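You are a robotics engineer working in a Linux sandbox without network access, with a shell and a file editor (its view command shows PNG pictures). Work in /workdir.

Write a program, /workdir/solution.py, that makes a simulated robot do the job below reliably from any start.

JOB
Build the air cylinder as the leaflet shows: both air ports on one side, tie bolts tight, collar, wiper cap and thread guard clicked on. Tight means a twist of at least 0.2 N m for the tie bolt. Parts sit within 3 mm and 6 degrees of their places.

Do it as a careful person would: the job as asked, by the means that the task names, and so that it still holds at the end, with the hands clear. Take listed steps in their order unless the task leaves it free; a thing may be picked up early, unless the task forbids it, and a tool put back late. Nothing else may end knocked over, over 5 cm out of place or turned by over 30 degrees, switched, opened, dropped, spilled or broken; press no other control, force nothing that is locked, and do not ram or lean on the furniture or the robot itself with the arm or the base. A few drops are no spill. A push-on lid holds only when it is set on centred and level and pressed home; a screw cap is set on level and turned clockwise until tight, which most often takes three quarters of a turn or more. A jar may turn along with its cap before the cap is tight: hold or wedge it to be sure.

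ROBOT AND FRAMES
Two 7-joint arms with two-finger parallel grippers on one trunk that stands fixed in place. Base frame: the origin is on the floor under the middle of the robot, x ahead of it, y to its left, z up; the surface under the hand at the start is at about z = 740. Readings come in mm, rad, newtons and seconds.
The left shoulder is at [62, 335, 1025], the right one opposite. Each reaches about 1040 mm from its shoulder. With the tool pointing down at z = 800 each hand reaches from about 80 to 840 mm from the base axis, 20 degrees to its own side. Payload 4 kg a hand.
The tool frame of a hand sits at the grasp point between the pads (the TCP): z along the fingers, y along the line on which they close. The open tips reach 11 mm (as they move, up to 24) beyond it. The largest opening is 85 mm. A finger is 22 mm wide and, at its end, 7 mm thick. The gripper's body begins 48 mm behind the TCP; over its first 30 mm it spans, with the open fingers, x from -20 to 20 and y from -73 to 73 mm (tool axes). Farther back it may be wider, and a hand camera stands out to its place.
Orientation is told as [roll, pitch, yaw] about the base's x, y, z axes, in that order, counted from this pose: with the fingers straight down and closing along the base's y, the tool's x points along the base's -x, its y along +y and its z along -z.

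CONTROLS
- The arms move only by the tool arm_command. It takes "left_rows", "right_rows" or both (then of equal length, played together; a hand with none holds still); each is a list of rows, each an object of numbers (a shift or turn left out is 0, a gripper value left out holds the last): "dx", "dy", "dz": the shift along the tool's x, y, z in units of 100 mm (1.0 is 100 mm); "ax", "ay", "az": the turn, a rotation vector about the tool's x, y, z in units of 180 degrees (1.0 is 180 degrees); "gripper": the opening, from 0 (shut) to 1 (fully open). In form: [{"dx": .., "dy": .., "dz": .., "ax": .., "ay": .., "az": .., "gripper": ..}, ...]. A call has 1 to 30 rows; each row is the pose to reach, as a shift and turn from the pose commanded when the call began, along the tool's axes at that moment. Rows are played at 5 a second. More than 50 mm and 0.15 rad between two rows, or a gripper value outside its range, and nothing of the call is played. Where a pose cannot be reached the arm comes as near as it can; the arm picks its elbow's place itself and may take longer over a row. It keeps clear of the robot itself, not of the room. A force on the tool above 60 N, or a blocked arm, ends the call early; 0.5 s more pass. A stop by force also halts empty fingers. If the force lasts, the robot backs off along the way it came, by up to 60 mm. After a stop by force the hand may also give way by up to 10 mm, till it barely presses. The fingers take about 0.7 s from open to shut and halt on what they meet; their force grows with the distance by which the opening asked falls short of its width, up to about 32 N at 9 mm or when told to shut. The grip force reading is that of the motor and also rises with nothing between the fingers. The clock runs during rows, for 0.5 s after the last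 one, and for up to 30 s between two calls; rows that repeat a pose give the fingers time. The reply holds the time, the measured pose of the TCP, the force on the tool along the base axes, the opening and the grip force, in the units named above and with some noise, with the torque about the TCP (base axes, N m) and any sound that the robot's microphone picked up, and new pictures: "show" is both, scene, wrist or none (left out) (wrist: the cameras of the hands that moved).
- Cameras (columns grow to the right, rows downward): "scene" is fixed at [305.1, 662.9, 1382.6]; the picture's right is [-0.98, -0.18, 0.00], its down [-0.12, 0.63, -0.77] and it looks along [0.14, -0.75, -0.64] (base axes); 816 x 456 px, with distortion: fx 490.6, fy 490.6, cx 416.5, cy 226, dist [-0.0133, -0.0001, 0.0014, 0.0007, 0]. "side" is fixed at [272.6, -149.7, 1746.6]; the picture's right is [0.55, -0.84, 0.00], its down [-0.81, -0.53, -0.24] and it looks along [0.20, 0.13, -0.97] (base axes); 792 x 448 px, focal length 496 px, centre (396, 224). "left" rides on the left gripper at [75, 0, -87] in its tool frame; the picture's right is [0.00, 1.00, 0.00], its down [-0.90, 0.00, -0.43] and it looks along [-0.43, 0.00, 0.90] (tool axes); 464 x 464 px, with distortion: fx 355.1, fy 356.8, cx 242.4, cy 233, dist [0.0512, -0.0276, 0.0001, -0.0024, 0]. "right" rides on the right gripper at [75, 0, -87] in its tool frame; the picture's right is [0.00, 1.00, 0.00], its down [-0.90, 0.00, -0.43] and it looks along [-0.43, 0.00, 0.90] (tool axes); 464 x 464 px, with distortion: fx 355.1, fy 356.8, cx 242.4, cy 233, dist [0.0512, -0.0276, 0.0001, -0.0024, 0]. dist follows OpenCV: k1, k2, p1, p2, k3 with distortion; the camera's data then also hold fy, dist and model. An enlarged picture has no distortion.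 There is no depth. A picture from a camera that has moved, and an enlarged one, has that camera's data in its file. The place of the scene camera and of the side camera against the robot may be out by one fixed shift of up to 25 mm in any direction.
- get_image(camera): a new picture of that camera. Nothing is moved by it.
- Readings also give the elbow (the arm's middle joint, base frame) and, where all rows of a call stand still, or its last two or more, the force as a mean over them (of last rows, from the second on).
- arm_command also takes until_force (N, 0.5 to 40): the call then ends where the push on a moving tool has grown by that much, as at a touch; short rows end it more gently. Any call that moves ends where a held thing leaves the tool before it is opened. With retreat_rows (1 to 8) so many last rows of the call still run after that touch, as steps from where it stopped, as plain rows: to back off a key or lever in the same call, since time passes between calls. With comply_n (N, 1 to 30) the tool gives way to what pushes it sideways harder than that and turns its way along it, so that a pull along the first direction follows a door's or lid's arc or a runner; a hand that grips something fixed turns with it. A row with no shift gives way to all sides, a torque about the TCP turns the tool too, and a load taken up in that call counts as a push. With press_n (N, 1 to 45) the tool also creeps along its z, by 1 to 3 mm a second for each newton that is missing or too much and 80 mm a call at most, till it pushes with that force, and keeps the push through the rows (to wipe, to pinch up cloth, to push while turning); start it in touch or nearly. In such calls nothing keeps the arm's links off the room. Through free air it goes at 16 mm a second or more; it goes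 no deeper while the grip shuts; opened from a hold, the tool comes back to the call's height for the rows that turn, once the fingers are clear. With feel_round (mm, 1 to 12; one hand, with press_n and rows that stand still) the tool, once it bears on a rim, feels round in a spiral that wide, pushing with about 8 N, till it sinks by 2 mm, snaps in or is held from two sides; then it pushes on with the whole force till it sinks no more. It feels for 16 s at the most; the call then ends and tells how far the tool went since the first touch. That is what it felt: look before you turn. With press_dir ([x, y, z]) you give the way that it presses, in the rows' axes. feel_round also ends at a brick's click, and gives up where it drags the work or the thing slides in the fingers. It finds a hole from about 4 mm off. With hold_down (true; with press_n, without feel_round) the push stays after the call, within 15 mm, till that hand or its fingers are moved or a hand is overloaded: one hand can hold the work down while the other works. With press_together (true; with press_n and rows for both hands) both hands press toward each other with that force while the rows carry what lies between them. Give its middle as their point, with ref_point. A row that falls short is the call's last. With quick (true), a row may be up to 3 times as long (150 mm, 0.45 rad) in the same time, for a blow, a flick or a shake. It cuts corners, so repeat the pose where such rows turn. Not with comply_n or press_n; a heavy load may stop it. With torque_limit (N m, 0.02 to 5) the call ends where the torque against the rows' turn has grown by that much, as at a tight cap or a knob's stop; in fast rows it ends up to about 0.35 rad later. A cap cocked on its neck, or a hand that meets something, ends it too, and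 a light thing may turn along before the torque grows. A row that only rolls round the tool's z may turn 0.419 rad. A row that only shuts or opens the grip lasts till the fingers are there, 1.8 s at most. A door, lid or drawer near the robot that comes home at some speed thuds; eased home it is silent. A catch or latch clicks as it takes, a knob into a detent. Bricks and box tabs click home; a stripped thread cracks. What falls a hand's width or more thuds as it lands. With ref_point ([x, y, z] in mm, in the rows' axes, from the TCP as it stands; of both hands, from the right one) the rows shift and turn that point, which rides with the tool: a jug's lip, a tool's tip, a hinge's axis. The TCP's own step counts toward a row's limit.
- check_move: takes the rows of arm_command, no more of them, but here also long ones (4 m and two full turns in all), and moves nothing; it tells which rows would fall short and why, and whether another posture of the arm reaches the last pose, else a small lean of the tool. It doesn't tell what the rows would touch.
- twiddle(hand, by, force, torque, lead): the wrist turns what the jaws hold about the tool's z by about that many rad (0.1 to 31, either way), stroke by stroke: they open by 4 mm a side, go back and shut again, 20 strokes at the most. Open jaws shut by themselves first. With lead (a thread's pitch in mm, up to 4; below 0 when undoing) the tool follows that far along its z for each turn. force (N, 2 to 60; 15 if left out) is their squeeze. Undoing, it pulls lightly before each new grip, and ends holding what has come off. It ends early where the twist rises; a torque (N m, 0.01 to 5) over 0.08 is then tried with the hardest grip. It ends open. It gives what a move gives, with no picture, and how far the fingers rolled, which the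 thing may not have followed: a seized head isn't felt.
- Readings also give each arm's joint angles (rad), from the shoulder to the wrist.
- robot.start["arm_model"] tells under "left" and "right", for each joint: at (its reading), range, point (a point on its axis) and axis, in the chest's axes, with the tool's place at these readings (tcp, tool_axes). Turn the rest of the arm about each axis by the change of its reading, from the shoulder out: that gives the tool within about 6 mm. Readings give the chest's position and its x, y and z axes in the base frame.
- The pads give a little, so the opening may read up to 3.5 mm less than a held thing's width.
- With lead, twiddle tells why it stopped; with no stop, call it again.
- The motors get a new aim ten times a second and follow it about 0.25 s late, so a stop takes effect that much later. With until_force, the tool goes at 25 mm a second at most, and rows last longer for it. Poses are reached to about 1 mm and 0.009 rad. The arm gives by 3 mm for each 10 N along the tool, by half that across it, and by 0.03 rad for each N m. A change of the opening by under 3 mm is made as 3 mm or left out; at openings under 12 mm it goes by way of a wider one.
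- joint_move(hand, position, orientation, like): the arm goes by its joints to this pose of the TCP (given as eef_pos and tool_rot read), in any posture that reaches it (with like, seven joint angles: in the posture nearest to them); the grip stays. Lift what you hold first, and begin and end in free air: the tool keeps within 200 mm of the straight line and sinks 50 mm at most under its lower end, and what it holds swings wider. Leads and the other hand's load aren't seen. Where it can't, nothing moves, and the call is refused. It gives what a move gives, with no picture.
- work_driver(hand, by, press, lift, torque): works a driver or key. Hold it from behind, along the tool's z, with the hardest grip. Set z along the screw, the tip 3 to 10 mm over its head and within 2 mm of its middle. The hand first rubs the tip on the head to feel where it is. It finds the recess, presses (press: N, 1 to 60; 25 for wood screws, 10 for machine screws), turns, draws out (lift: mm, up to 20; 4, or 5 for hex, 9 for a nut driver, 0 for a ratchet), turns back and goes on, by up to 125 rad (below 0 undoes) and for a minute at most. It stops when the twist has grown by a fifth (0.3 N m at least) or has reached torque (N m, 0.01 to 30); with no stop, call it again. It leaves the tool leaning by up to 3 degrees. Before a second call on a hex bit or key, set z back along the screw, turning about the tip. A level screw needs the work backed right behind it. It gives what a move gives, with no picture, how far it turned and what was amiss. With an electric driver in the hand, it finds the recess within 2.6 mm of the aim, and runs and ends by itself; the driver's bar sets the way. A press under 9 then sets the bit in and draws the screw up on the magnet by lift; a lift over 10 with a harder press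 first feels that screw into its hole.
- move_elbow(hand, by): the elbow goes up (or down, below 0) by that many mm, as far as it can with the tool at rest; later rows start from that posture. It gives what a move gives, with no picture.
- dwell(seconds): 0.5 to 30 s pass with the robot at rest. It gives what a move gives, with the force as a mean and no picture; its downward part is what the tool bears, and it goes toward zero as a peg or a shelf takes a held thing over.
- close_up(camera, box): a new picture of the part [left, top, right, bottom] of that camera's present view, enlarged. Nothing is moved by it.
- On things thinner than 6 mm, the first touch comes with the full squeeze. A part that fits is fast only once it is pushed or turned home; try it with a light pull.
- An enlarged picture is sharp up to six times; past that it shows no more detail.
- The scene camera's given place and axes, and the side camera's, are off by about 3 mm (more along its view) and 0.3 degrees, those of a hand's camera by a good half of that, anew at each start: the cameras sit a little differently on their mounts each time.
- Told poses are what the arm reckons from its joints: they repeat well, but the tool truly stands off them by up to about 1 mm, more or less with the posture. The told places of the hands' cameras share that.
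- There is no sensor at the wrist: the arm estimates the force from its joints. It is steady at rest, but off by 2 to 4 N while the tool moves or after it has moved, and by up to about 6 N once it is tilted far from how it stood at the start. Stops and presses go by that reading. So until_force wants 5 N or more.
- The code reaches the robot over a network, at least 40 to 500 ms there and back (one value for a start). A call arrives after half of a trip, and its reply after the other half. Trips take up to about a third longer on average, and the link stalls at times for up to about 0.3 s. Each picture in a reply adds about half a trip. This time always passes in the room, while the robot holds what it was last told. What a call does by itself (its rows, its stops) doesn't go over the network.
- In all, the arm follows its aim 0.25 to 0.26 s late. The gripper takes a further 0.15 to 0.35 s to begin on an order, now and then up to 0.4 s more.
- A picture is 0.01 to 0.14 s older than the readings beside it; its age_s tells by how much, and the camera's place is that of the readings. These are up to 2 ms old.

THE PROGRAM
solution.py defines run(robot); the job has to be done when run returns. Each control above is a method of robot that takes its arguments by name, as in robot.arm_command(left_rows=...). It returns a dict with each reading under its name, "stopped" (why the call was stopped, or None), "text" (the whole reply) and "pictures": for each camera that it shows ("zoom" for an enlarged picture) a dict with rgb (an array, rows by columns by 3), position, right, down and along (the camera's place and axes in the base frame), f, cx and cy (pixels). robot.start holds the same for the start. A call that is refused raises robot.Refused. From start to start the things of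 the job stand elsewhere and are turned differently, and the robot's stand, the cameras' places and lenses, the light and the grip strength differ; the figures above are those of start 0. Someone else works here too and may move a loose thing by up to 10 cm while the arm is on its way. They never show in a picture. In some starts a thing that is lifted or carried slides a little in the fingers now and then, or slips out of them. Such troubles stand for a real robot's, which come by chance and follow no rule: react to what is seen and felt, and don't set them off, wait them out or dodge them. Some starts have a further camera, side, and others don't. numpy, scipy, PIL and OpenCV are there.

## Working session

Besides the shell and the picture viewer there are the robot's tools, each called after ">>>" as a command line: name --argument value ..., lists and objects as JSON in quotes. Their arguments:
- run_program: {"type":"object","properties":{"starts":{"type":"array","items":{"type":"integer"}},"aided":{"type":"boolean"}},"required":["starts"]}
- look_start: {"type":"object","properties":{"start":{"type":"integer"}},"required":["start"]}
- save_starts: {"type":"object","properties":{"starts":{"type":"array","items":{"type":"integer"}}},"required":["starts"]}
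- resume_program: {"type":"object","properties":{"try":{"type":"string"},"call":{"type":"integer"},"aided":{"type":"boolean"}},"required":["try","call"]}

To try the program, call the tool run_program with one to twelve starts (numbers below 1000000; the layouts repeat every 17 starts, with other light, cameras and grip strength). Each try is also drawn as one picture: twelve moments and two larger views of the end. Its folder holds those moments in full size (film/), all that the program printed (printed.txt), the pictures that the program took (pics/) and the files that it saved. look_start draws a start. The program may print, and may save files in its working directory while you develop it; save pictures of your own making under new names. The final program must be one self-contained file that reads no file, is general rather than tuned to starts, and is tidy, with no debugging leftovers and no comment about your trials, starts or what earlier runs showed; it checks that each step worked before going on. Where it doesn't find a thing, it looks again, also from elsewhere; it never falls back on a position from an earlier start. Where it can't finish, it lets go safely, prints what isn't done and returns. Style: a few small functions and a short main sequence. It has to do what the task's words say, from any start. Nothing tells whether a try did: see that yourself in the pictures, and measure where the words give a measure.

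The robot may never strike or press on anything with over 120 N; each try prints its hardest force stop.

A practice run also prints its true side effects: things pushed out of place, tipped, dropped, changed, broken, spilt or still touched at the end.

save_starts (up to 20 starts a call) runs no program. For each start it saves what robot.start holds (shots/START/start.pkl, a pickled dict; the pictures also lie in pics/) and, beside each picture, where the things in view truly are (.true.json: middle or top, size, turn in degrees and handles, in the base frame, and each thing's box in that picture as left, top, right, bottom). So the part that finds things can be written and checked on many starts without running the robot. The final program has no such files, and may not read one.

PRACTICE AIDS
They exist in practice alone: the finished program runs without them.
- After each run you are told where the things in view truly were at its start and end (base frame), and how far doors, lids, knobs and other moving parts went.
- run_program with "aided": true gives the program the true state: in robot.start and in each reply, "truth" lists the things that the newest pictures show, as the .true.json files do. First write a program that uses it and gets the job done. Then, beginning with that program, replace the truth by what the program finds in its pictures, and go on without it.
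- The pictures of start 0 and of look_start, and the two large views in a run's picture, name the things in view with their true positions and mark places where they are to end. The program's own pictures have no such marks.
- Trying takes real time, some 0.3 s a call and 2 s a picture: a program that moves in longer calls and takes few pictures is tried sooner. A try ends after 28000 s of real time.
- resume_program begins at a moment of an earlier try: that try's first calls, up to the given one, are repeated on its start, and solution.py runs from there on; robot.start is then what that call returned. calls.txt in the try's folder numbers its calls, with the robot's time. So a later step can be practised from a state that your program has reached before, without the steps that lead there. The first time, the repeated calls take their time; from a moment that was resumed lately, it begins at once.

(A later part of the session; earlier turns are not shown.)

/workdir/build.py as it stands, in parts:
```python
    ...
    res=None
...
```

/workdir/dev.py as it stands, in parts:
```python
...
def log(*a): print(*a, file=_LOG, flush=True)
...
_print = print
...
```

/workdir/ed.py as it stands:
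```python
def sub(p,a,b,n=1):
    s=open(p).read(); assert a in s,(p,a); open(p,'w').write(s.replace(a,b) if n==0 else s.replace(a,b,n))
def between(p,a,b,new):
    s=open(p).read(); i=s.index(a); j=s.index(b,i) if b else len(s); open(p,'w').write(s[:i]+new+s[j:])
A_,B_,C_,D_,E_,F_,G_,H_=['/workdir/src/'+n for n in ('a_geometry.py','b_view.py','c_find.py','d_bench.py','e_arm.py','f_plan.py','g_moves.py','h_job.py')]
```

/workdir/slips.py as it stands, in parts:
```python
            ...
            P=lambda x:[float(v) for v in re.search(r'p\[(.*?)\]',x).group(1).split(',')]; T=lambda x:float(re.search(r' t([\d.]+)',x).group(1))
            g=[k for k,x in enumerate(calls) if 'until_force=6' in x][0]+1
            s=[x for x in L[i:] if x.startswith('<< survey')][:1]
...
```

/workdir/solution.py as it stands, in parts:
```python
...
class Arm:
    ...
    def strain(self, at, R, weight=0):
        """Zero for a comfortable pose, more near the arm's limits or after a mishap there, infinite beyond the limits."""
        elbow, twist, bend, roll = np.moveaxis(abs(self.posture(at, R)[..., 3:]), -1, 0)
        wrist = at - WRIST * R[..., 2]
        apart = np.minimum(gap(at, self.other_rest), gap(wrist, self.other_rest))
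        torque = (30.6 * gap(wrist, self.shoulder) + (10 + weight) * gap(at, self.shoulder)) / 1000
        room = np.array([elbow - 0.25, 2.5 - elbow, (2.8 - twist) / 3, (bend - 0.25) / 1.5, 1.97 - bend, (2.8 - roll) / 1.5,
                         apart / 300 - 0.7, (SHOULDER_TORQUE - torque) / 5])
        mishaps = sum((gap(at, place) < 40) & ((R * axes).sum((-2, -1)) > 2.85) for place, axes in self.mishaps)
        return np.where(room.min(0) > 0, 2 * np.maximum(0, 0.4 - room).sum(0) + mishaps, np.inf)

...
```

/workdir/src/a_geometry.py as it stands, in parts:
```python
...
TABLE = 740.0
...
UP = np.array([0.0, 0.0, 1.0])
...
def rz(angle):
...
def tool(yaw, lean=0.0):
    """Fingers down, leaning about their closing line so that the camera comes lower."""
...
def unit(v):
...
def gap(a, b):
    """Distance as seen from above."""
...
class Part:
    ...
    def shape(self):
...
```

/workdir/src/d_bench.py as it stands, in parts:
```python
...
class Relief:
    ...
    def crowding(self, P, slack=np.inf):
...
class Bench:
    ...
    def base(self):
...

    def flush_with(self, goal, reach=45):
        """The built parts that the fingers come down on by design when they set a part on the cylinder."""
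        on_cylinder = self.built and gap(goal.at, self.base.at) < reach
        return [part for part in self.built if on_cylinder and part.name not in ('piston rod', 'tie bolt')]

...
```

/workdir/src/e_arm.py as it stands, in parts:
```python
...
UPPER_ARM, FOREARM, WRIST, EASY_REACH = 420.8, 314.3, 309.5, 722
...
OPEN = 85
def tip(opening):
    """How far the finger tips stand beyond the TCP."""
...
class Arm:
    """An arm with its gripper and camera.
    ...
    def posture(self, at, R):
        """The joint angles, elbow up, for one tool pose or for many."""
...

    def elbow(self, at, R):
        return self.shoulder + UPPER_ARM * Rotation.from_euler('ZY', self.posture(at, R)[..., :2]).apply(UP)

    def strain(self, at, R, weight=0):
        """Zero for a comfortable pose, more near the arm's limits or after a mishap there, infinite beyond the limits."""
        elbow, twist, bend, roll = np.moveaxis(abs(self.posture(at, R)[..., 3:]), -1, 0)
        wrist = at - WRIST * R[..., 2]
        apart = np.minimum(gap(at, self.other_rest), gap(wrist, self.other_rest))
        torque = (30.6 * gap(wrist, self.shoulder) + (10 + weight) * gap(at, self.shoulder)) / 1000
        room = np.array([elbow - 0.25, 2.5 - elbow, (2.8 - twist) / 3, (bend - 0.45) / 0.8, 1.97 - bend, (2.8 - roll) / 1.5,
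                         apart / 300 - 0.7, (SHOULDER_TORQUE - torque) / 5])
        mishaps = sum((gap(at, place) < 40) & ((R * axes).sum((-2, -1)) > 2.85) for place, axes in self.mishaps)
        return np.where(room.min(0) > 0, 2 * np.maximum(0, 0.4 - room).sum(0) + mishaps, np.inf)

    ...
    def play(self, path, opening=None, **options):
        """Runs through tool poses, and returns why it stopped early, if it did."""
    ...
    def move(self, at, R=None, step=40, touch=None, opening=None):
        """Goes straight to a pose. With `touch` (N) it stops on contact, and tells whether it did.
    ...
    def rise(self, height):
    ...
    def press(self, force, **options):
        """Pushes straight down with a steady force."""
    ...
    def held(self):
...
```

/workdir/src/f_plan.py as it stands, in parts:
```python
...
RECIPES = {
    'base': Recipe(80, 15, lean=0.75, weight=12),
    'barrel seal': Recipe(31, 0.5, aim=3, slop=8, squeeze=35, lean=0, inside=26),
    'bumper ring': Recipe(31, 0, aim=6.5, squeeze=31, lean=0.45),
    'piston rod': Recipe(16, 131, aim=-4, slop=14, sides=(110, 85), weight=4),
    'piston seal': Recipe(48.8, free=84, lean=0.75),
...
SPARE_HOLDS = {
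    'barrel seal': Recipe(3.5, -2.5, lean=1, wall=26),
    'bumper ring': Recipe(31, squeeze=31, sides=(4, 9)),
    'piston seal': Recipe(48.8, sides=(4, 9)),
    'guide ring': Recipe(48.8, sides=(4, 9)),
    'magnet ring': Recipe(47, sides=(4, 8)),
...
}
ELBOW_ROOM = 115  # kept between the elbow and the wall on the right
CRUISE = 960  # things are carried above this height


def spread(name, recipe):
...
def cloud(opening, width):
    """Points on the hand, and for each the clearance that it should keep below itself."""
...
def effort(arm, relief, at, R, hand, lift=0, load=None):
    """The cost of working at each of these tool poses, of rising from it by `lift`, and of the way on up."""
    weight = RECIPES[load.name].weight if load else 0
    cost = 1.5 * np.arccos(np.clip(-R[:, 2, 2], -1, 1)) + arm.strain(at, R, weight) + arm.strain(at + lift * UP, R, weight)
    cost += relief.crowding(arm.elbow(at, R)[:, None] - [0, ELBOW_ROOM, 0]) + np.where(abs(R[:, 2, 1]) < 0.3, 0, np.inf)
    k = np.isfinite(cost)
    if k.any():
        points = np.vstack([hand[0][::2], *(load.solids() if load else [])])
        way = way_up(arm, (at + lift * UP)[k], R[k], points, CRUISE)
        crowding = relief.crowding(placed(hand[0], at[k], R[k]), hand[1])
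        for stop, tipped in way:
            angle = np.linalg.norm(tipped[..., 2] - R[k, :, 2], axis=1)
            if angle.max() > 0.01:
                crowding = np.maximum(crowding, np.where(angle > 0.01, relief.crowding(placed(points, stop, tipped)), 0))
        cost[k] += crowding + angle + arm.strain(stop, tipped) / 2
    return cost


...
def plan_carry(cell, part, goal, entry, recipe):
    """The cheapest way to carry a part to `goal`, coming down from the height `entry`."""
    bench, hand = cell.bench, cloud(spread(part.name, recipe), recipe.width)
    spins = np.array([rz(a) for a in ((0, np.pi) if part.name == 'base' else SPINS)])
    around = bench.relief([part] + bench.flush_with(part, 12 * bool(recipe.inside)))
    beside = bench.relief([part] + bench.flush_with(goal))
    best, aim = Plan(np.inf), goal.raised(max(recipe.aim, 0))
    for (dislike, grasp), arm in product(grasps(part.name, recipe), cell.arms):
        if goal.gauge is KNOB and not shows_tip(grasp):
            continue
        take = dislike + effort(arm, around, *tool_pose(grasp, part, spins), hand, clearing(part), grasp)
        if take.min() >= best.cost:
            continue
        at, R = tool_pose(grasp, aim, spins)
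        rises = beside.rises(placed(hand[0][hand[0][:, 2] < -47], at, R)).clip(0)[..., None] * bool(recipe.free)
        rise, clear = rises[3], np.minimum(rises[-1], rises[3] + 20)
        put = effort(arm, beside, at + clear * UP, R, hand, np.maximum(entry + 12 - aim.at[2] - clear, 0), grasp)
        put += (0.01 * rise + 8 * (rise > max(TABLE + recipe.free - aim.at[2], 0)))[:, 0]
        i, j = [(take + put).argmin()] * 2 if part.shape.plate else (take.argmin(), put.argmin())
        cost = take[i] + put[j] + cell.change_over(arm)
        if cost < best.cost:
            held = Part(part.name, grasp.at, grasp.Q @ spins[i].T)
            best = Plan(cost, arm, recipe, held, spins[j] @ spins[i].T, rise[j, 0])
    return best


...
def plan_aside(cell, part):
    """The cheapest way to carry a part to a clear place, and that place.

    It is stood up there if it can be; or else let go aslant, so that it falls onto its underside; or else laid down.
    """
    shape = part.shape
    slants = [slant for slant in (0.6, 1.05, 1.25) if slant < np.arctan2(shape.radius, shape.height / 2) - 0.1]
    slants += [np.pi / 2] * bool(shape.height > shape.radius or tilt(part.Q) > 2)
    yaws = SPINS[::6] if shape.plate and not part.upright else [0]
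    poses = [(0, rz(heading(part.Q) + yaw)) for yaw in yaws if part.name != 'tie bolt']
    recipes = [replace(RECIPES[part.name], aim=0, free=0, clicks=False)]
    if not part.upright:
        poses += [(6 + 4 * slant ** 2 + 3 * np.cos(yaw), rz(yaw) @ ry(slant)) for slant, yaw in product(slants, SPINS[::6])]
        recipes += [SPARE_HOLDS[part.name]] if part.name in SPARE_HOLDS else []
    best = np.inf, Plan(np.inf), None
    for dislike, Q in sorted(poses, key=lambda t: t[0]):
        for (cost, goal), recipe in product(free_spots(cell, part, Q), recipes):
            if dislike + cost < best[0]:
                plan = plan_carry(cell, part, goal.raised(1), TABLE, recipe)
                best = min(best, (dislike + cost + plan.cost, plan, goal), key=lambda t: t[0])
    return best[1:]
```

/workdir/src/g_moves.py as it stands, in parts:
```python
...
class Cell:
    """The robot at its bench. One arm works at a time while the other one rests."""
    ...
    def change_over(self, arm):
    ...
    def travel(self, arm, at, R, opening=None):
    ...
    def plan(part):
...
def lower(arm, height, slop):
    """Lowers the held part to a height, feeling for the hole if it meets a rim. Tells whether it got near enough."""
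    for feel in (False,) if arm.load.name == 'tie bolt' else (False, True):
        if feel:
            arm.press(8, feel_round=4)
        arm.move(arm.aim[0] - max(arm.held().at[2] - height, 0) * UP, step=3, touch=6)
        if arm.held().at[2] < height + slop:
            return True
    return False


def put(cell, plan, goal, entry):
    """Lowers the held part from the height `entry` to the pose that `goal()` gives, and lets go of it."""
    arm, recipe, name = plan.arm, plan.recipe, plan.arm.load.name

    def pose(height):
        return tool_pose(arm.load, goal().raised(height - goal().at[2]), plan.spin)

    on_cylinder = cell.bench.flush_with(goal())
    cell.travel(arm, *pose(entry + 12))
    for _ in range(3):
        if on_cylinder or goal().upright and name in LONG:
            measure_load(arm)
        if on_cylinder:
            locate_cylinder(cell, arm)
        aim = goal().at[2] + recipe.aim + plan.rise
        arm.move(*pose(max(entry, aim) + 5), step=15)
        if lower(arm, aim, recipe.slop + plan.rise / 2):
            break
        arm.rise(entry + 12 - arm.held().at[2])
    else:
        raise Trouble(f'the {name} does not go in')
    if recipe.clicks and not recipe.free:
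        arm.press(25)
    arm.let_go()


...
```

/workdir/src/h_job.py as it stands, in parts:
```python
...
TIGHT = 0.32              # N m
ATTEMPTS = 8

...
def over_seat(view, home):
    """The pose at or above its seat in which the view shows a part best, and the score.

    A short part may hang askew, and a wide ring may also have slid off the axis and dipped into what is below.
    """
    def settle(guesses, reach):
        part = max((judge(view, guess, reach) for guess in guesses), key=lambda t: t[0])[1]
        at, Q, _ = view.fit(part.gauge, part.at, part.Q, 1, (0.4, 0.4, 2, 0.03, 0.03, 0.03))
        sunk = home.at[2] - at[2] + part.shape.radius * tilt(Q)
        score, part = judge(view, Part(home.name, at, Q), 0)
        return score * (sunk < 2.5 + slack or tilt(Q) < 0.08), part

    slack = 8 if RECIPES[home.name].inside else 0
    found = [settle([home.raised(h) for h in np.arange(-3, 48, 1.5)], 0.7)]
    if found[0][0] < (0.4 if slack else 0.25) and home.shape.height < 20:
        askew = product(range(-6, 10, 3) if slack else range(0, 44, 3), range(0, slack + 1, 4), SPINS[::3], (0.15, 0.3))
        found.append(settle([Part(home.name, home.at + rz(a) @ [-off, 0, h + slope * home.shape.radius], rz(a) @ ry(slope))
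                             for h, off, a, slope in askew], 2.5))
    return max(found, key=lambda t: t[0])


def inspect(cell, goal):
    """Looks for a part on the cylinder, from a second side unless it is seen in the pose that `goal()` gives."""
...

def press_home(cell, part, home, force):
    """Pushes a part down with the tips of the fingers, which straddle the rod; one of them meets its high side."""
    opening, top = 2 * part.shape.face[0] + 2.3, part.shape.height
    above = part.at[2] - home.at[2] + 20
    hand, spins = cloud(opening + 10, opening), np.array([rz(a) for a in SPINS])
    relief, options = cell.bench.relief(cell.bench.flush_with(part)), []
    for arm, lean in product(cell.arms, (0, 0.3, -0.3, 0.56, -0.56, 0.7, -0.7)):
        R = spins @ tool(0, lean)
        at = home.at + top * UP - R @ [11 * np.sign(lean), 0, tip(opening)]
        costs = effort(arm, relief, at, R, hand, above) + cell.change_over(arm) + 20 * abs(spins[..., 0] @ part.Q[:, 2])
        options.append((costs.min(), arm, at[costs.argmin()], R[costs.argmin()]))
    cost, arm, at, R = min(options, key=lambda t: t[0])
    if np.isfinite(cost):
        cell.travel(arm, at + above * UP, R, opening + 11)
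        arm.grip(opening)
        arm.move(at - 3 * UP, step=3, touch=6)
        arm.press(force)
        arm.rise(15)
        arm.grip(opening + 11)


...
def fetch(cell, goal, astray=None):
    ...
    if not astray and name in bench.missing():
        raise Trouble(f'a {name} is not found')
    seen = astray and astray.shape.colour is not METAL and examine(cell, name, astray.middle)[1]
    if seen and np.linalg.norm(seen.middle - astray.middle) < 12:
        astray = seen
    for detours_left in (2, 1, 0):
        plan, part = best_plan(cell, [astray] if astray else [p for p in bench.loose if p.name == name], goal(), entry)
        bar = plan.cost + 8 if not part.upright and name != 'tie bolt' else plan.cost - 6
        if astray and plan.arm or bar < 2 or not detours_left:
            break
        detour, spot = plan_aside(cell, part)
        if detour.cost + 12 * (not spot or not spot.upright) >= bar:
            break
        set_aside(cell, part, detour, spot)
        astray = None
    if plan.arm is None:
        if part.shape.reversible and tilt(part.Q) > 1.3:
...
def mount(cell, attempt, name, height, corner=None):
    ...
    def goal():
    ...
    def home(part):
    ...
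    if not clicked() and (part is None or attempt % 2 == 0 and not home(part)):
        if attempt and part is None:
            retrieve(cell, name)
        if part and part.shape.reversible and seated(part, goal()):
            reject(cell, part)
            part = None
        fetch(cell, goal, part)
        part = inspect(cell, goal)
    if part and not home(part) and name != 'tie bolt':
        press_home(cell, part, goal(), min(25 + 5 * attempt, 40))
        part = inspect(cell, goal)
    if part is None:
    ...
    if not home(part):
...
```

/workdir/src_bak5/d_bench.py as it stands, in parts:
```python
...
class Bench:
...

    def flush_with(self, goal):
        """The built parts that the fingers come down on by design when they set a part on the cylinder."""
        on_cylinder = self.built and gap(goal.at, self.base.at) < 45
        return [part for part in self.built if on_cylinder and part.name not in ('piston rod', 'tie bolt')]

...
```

```bash
cd /workdir && python3 - <<'E'
from ed import *
sub(E_,"(bend - 0.45) / 0.8, 1.97 - bend","(bend - 0.25) / 1.5, 1.97 - bend")
sub(E_,"""    def elbow(self, at, R):
        return self.shoulder + UPPER_ARM * Rotation.from_euler('ZY', self.posture(at, R)[..., :2]).apply(UP)
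""","""    def elbow(self, at, R):
        \"\"\"For many tool poses, how far to the right the elbow may stick out. It wanders if the wrist is nearly straight.\"\"\"
        joints = self.posture(at, R)
        room = np.outer(np.where(joints[:, 5] < 0.45, 295, 115), [0, -1, 0])
        return self.shoulder + UPPER_ARM * Rotation.from_euler('ZY', joints[:, :2]).apply(UP) + room
""")
sub(F_,"ELBOW_ROOM = 115  # kept between the elbow and the wall on the right\n","")
sub(F_,"relief.crowding(arm.elbow(at, R)[:, None] - [0, ELBOW_ROOM, 0])","relief.crowding(arm.elbow(at, R)[:, None])")
# presses, attempts
sub(H_,"ATTEMPTS = 8","ATTEMPTS = 10")
sub(H_,"min(25 + 5 * attempt, 40)","min(CLICK + 3 * attempt, 40)")
sub(G_,"        arm.press(25)\n","        arm.press(CLICK)\n")
sub(F_,"CRUISE = 960  # things are carried above this height\n","CRUISE = 960  # things are carried above this height\nCLICK = 30    # N, the push that takes a snap fit home\n")
# seal on the base
sub(F_,"""    around = bench.relief([part] + bench.flush_with(part, 12 * bool(recipe.inside)))
""","""    hollow = [p for p in bench.built if recipe.inside and p.name == 'barrel' and gap(p.at, part.at) < 12]
    around = bench.relief([part] + hollow)
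""")
sub(D_,"def flush_with(self, goal, reach=45):","def flush_with(self, goal):")
sub(D_,"gap(goal.at, self.base.at) < reach","gap(goal.at, self.base.at) < 45")
sub(F_,"""        recipes += [SPARE_HOLDS[part.name]] if part.name in SPARE_HOLDS else []
""","""    if part.name in SPARE_HOLDS and (not part.upright or part.at[2] > TABLE + 20):
        recipes.append(SPARE_HOLDS[part.name])
""")
sub(H_,"slack = 8 if RECIPES","slack = 12 if RECIPES")
sub(H_,'''def press_home(cell, part, home, force):''','''def nudge(cell, part, home):
    """Pushes a ring that lies off the axis onto it, with the inside of one finger."""
    off = (part.at - home.at) * [1, 1, 0]
    R = np.array([tool(np.arctan2(off[1], off[0]) + side * np.pi / 2) for side in (1, -1)])
    at = home.at + (1.5 + tip(OPEN)) * UP - (OPEN / 2 - part.shape.radius) * unit(off)
    start, relief = at + off + 5 * unit(off), cell.bench.relief(cell.bench.flush_with(part))
    costs = np.array([effort(arm, relief, np.array([at, at]), R, cloud(OPEN, OPEN), 30) + cell.change_over(arm)
                      for arm in cell.arms])
    i, k = np.unravel_index(costs.argmin(), costs.shape)
    if np.isfinite(costs[i, k]):
        arm = cell.arms[i]
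        cell.travel(arm, start + 30 * UP, R[k], OPEN)
        arm.move(start, step=3, touch=6)
        arm.move(at, step=2, touch=6)
        arm.rise(25)


def press_home(cell, part, home, force):''')
sub(H_,'''    if part and not home(part) and name != 'tie bolt':
''','''    if part and name == 'barrel seal' and gap(part.at, goal().at) > 2:
        nudge(cell, part, goal())
        part = inspect(cell, goal)
    if part and not home(part) and name != 'tie bolt':
''')
E
python3 t4.py > /tmp/t4_after.txt 2>&1; diff <(sed 's/ t[0-9]*$//' /tmp/t4_before.txt) <(sed 's/ t[0-9]*$//' /tmp/t4_after.txt) | cut -c1-350; grep -n "def plan_aside" -A24 src/f_plan.py
```

```text
1,2c1,2
< L0 base [447. 127.] rem 0 sea:l1.3 rin:l1.4/0.15 rod:r1.8/0.15 sea:r3.8/0.75 rin:r4.4/0.75 rin:l3.0/0.75 sea:r3.9/0.75 dis:l1.9/0.07 col:l1.2 bar:l0.8 sea:l4.6 hea:r2.5/0.07 bol:l1.3/0.07 bol:l2.0/0.15 bol:r2.2/0.45 bol:l3.3/0.52 bus:r3.2 cap:r7.6/0.15 gua:r2.9/0.15
< L1 base [450.  60.] rem 0 sea:r0.8 rin:l1.2/0.15 rod:r1.3/0.07 sea:r3.4/0.75 rin:r4.0/0.75 rin:l3.0/0.75 sea:r3.0/0.75 dis:l1.8 col:r2.3/0.30 bar:l0.8 sea:l4.6 hea:r1.5/0.07 bol:r0.8/0.07 bol:r1.4/0.15 bol:r1.6 bol:l1.6/0.07 bus:r3.1 cap:l3.8/0.15 gua:r2.0/0.07
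---
> L0 base [447. 127.] rem 0 sea:l1.3 rin:l1.4/0.15 rod:r1.8/0.15 sea:r3.8/0.75 rin:r4.4/0.75 rin:l3.0/0.75 sea:r3.9/0.75 dis:l1.9/0.07 col:l1.2 bar:l0.8 sea:l4.6 hea:r2.5/0.07 bol:l1.3/0.07 bol:l2.0/0.15 bol:r2.2/0.45 bol:l3.3/0.52 bus:r3.2 cap:NONE[ 295. -240.][aside 1.9/0.45 [452. -26.] then 2.6] gua:r2.9/0.15
> L1 base [450.  60.] rem 0 sea:r0.8 rin:l1.2/0.15 rod:r1.3/0.07 sea:r3.4/0.75 rin:r4.0/0.75 rin:l3.0/0.75 sea:r3.0/0.75 dis:l1.8 col:r2.3/0.30 bar:l0.8 sea:l4.6 hea:r1.5/0.07 bol:r0.8/0.07 bol:r1.4/0.15 bol:r1.6 bol:l1.6/0.07 bus:r3.1 cap:l3.8/0.15 gua:r2.1/0.15
5c5
< L4 base [520.  95.] rem 7 sea:r0.8 rin:l1.1/0.15 rod:r1.1/0.15 sea:r3.4/0.75 rin:r3.1/0.75 rin:l3.0/0.75 sea:r3.4/0.75 dis:r1.7 col:r1.8/0.15 bar:l0.7 sea:l5.1 hea:r1.8/0.30 bol:r1.0/0.15 bol:l1.6/0.07 bol:l1.8/0.15 bol:l3.2/0.52 bus:r3.5 cap:r2.8 gua:r1.8
---
> L4 base [520.  95.] rem 7 sea:r0.8 rin:l1.1/0.15 rod:r1.1/0.15 sea:r3.4/0.75 rin:r3.1/0.75 rin:l3.0/0.75 sea:r3.4/0.75 dis:r1.7 col:r1.8/0.15 bar:l0.7 sea:l5.1 hea:r1.8/0.30 bol:r1.0/0.15 bol:l1.6/0.07 bol:l1.8/0.15 bol:l3.2/0.52 bus:l4.4 cap:r2.8 gua:r1.8
9c9
< L8 base [411. -32.] rem 0 sea:r1.7 rin:r1.6/0.30 rod:r0.5 sea:l3.8/0.75 rin:r5.2/0.75 rin:l3.1/0.75 sea:r5.1/0.60 dis:r2.9/0.07 col:r2.2/0.30 bar:r0.7 sea:l5.4 hea:r1.6/0.15 bol:r0.6 bol:r0.7/0.07 bol:r1.1 bol:r1.0 bus:r2.6 cap:r3.5/0.07 gua:r1.8/0.15
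---
> L8 base [411. -32.] rem 0 sea:r1.7 rin:r1.6/0.30 rod:r0.5 sea:l3.8/0.75 rin:r5.2/0.75 rin:l3.1/0.75 sea:r5.1/0.60 dis:r3.3 col:r2.2/0.30 bar:r0.7 sea:l5.4 hea:r1.6/0.15 bol:r0.6 bol:r0.7/0.07 bol:r1.1 bol:r1.0 bus:r2.6 cap:r3.5/0.07 gua:r1.8/0.15
218:def plan_aside(cell, part):
219-    """The cheapest way to carry a part to a clear place, and that place.
220-
221-    It is stood up there if it can be; or else let go aslant, so that it falls onto its underside; or else laid down.
222-    """
223-    shape = part.shape
224-    slants = [slant for slant in (0.6, 1.05, 1.25) if slant < np.arctan2(shape.radius, shape.height / 2) - 0.1]
225-    slants += [np.pi / 2] * bool(shape.height > shape.radius or tilt(part.Q) > 2)
226-    yaws = SPINS[::6] if shape.plate and not part.upright else [0]
227-    poses = [(0, rz(heading(part.Q) + yaw)) for yaw in yaws if part.name != 'tie bolt']
228-    recipes = [replace(RECIPES[part.name], aim=0, free=0, clicks=False)]
229-    if not part.upright:
230-        poses += [(6 + 4 * slant ** 2 + 3 * np.cos(yaw), rz(yaw) @ ry(slant)) for slant, yaw in product(slants, SPINS[::6])]
231-    if part.name in SPARE_HOLDS and (not part.upright or part.at[2] > TABLE + 20):
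232-        recipes.append(SPARE_HOLDS[part.name])
233-    best = np.inf, Plan(np.inf), None
234-    for dislike, Q in sorted(poses, key=lambda t: t[0]):
235-        for (cost, goal), recipe in product(free_spots(cell, part, Q), recipes):
236-            if dislike + cost < best[0]:
237-                plan = plan_carry(cell, part, goal.raised(1), TABLE, recipe)
238-                best = min(best, (dislike + cost + plan.cost, plan, goal), key=lambda t: t[0])
239-    return best[1:]
```

```bash
cd /workdir && python3 - <<'E'
from ed import *
sub(F_,"""    if part.name in SPARE_HOLDS and (not part.upright or part.at[2] > TABLE + 20):
""","""    perched = RECIPES[part.name].inside and part.at[2] > TABLE + 20
    if part.name in SPARE_HOLDS and (perched or not part.upright):
""")
sub(H_,"if astray and plan.arm or bar < 2","if astray and plan.cost < 8 or bar < 2")
E
awk '/^==== step 12/{f=1} /^==== step 13/{f=0} f' runs/057_start209/log.txt | grep -v survey | sed -e 's/arm_c/c/; s/until_force=/uf/; s/  */ /g' | cut -c1-170 | grep -v "joint\|close_up\|get_image" | head -90
```

```text
==== step 12 mount ('head', 131) call 685 t 1929.6 real 1091
<< best_plan cost 2.1 0s
>> pick head [ 854.91 -354.98 740. ] right cost 2.1 lean 0.45 rise 0
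 #687 c r t1945.4 n5 uf12 p[849.9, -356.8, 844.0] F[0.1, -0.3, 2.4] w48.4
 fit head [ 854.53 -356.1 740.01] moved [-0.37 -1.11 0.01] rot [ -0. 0. 125.7] score 0.76 col 0.97 vis 0.86
 #689 c r t1947.2 n2 p[849.8, -358.0, 834.1] F[-0.8, 0.6, 0.7] w48.4
 #690 c r t1950.4 n12 uf6 p[850.2, -357.9, 794.5] F[0.2, 0.7, 1.3] w48.4
 #691 c r t1952.5 n4 p[850.3, -358.1, 794.6] F[1.1, 0.9, 0.7] w33.7
 #692 c r t1954.5 n6 p[849.7, -358.1, 814.5] F[2.0, -0.4, -2.9] w33.7
 #693 c r t1956.2 n4 p[849.8, -358.0, 843.7] F[0.4, 0.0, -3.0] w33.7
>> put goal [604.14 67.45 871. ] entry 940
 #694 c r t1958.2 n6 p[849.3, -358.1, 1014.9] F[-1.4, 0.5, -2.9] w33.7
 #696 c r t1963.1 n2 uf12 p[605.7, 62.6, 1007.1] F[-1.3, -0.7, -5.7] w33.7
>> measure_load 
 fit head [604.82 67.48 952.8 ] moved [0.44 0.32 0.29] rot [ 0.2 0.2 -154. ] score 0.64 col 0.83 vis 0.81
<< load [-19.26 0.3 51.01] world tilt [ 0.2 0.2 -154. ]
 fit base [604.14 67.45 740. ] moved [0. 0. 0.] rot [ -0. 0. -154.] score 0.00 col 0.99 vis 0.00
 #699 c r t1965.6 n2 p[605.0, 62.7, 999.6] F[2.7, 0.0, -2.8] w33.7
 #700 c r t1969.0 n27 uf6 p[605.3, 63.0, 966.5] F[-0.5, -0.3, -5.7] w33.7 STOP stopped in row 13 (right hand): the force on the tool changed by as mu
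 #701 c r t1972.9 n16 uf6 p[604.7, 62.4, 929.6] F[1.5, -0.9, -4.8] w33.7 STOP stopped in row 15 (right hand): the force on the tool changed by as mu
 #702 c r t1990.5 n9 press_n=8 p[604.1, 62.3, 924.9] F[2.2, 2.1, 3.5] w33.1
 #703 c r t1991.8 n2 uf6 p[604.4, 62.6, 924.8] F[0.4, 0.5, 6.1] w33.1
 #704 c r t1994.3 n4 p[604.6, 62.5, 925.0] F[0.5, 1.2, -0.6] w48.1
 #705 c r t1996.1 n5 p[602.2, 62.0, 941.6] F[0.1, 0.2, 0.7] w48.1
 #706 c r t1997.3 n2 p[603.9, 62.1, 948.1] F[0.2, 0.1, -0.9] w48.1
>> inspect 
 #707 c r t1998.6 n2 p[604.3, 62.3, 975.3] F[-0.6, 1.3, -1.4] w48.1
 #709 c r t2010.9 n2 uf12 p[604.1, 21.8, 1000.3] F[1.4, 0.2, -1.6] w85.1
 fit base [603.94 67.73 739.99] moved [-0.2 0.28 -0.01] rot [ 0. 0. -154.] score 0.77 col 0.64 vis 0.35
 fit head [603.78 67.44 871.62] moved [-0.06 0.41 -0.88] rot [ -0.1 0. -157. ] score 0.77 col 0.87 vis 0.87
 #713 c r t2025.9 n2 uf12 p[560.6, 78.8, 1000.6] F[1.9, 0.0, -1.1] w85.1
 fit base [603.13 67.67 740.44] moved [-0.81 -0.05 0.44] rot [ -0. 0. -154.] score 0.80 col 0.75 vis 0.35
 fit head [603.08 67.53 871.96] moved [ 0.05 -0.05 0.96] rot [ -0. 0.1 -157. ] score 0.64 col 1.00 vis 0.80
<< inspect (array([ 0.65, -0.24, 0.62]), array([-0.1, 0. , -3. ]))
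 judged 0.32 dz 1.5 col 0.87 vis 0.87
>> press_home 
 #717 c r t2038.0 n2 uf12 p[607.0, 67.4, 954.7] F[-0.2, 1.2, 0.4] w51.1
 #718 c r t2040.1 n4 p[607.0, 67.5, 954.9] F[-0.2, 1.1, 0.4] w40.0
 #719 c r t2042.8 n9 uf6 p[607.0, 67.5, 930.9] F[1.1, -0.8, 0.9] w40.0
 #720 c r t2045.4 n9 press_n=25 p[608.8, 68.3, 921.4] F[-3.1, -2.3, 24.5] w41.2
 #721 c r t2046.8 n3 p[607.9, 68.2, 921.7] F[0.1, 0.4, 7.3] w40.3
 #722 c r t2048.2 n3 p[608.1, 67.7, 932.0] F[-0.8, 1.3, 0.9] w40.0
 #723 c r t2049.4 n2 p[608.7, 67.9, 936.6] F[1.6, -0.3, 0.7] w40.0
 #724 c r t2051.4 n4 p[608.8, 68.2, 936.4] F[0.4, 2.0, 1.3] w51.1
>> inspect 
 #725 c r t2052.8 n2 p[609.0, 68.5, 973.9] F[0.1, 0.7, -0.3] w51.1
 #727 c r t2059.1 n2 uf12 p[602.7, 22.6, 1000.3] F[-1.1, 1.0, -1.4] w85.1
 fit base [603.88 67.49 740.05] moved [ 0.74 -0.18 0.05] rot [ 0. 0. -154.] score 0.80 col 0.58 vis 0.35
 fit head [604.42 67.57 871.53] moved [ 0.05 0.47 -0.97] rot [ -0.1 0. -156.8] score 0.79 col 0.87 vis 0.86
 #731 c r t2073.9 n2 uf12 p[560.3, 79.1, 1000.5] F[1.3, -0.6, 0.9] w85.1
 fit base [603.19 67.77 740.33] moved [-0.68 0.27 0.33] rot [ -0. 0. -153.9] score 0.81 col 0.82 vis 0.35
 fit head [603.79 67.89 871.79] moved [-0.2 -0.08 0.79] rot [ -0.1 0.1 -156.8] score 0.62 col 0.99 vis 0.79
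<< inspect (array([ 1.23, -0.2 , 0.53]), array([-0.1, 0. , -2.9]))
 judged 0.33 dz 1.5 col 0.86 vis 0.87
!! Trouble: the head is not home
 #735 c r t2083.3 n2 uf12 p[240.0, -329.9, 1120.1] F[0.7, 0.1, -0.2] w85.1
 #737 c l t2087.8 n2 uf12 p[419.9, 179.8, 1079.1] F[-0.4, 2.5, -0.9] w85.1
 #740 c l t2092.3 n2 uf12 p[669.8, 179.9, 1079.2] F[-0.4, -1.0, -2.8] w85.1
 #743 c l t2097.4 n2 uf12 p[419.8, -80.2, 1079.4] F[1.2, -0.5, 1.3] w85.1
 #746 c l t2103.6 n2 uf12 p[240.0, 329.9, 1120.2] F[0.9, 2.2, -1.9] w85.1
 #748 c r t2107.9 n2 uf12 p[669.9, -100.1, 1079.8] F[0.5, -0.3, 0.7] w85.1
 #751 c r t2112.3 n2 uf12 p[689.8, -359.9, 1079.3] F[2.6, 2.1, -0.2] w85.1
 #754 c r t2117.0 n2 uf12 p[419.9, -350.1, 1079.5] F[1.5, 0.9, -0.7] w85.1
>> inspect 
 #757 c r t2129.8 n2 uf12 p[603.0, 21.9, 1000.2] F[-1.1, -1.4, 0.1] w85.1
 fit base [603.88 67.46 739.99] moved [ 0.69 -0.31 -0.01] rot [ 0. 0. -154.] score 0.81 col 0.51 vis 0.35
 fit head [604.42 67.53 871.57] moved [ 0.04 0.47 -0.93] rot [ -0.1 0.1 -156.8] score 0.77 col 0.88 vis 0.87
 #761 c r t2144.9 n2 uf12 p[560.1, 79.4, 1000.1] F[0.8, 1.8, -0.4] w85.1
 fit base [603.23 67.63 740.39] moved [-0.65 0.17 0.39] rot [ -0. 0. -153.9] score 0.80 col 0.86 vis 0.35
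 fit head [603.74 67.86 871.97] moved [ 0.01 -0.27 0.97] rot [ -0. 0.2 -156.7] score 0.62 col 1.00 vis 0.79
<< inspect (array([ 1.2 , -0.1 , 0.57]), array([-0.1, 0.1, -2.8]))
 judged 0.33 dz 1.5 col 0.89 vis 0.87
>> press_home 
 #765 c r t2149.6 n2 uf12 p[606.4, 65.9, 954.2] F[0.6, -1.2, 1.3] w51.1
 #766 c r t2151.6 n4 p[606.5, 65.9, 954.5] F[0.6, -1.3, 1.3] w40.0
 #767 c r t2154.2 n9 uf6 p[606.5, 66.2, 930.8] F[2.9, -0.5, -1.1] w40.0
 #768 c r t2157.3 n9 press_n=30 p[606.5, 65.8, 921.7] F[-6.9, -4.1, 32.6] w38.3
 #769 c r t2158.9 n3 p[606.7, 66.1, 922.2] F[0.6, 1.2, 2.2] w36.7 STOP stopped in row 1 (right hand): the held thing left the tool; the comma
 #770 c r t2160.3 n3 p[606.9, 66.6, 935.3] F[0.8, -0.4, -1.1] w40.9
 #771 c r t2162.2 n4 p[606.9, 66.5, 935.4] F[0.8, -0.5, -1.0] w51.7
>> inspect 
 #772 c r t2163.5 n2 p[607.6, 66.1, 973.5] F[1.0, 0.2, 2.0] w51.7
 #774 c r t2177.1 n2 uf12 p[603.2, 22.5, 1000.3] F[0.8, -0.2, -0.4] w85.1
 fit base [603.85 67.67 739.98] moved [ 0.62 0.05 -0.02] rot [ 0. 0. -154.] score 0.78 col 0.58 vis 0.35
 fit head [604.47 67.61 871.5 ] moved [ 0.13 0.63 -1. ] rot [ -0.1 0.1 -156.6] score 0.78 col 0.88 vis 0.86
 #778 c r t2192.0 n2 uf12 p[560.1, 79.1, 1000.2] F[2.0, -1.9, -2.3] w85.1
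 fit base [603.32 67.91 740.53] moved [-0.53 0.23 0.53] rot [ -0. 0. -153.9] score 0.81 col 0.93 vis 0.35
 fit head [603.68 68. 872.27] moved [ 0.47 -0.4 -0.23] rot [ -0. 0.2 -156.6] score 0.64 col 1.00 vis 0.79
<< inspect (array([ 1.15, -0.3 , 0.5 ]), array([-0.1, 0.1, -2.7]))
 judged 0.35 dz 1.5 col 0.87 vis 0.87
```

```bash
cd /workdir && python3 - <<'E'
from ed import *
sub(G_,"else (False, True):","else (False, False, True):")
E
cat > x13.py <<'E'

# experiment: drop the barrel seal over the base, with some offset
_jump = Arm.jump
def _jump2(self, at, R, joints, splits=2):
    if self.load and _S['step'] == 1 and splits == 2 and not _S.get('dropped') and gap(at, _S['cell'].bench.base.at) < 20:
        _S['dropped'] = True
        rng = np.random.default_rng(int(abs(self.robot.start['left_eef_pos'] @ np.array([1e3, 1e2, 10]))))
        _jump(self, at, R, joints)
        off = rz(rng.uniform(0, 7)) @ [rng.uniform(0, 22), 0, 0]
        self.move(at + off)
        load, recipe = self.load, RECIPES[self.load.name]; log('!! DROP', load.name, off, self.held().at); _print('DROP', load.name, off.round(), self.held().at.round())
        self.load = None; self.play([self.aim] * 4, self.release - 3 * bool(recipe.inside)); self.play([self.aim] * 4, recipe.squeeze); self.load = load
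    return _jump(self, at, R, joints, splits)
Arm.jump = _jump2
_Cell = Cell.__init__
def _Cell2(self, robot): _Cell(self, robot); _S['cell'] = self
Cell.__init__ = _Cell2
E
python3 build.py skip last=1 extra=x13.py
```

```text
2030 lines
```

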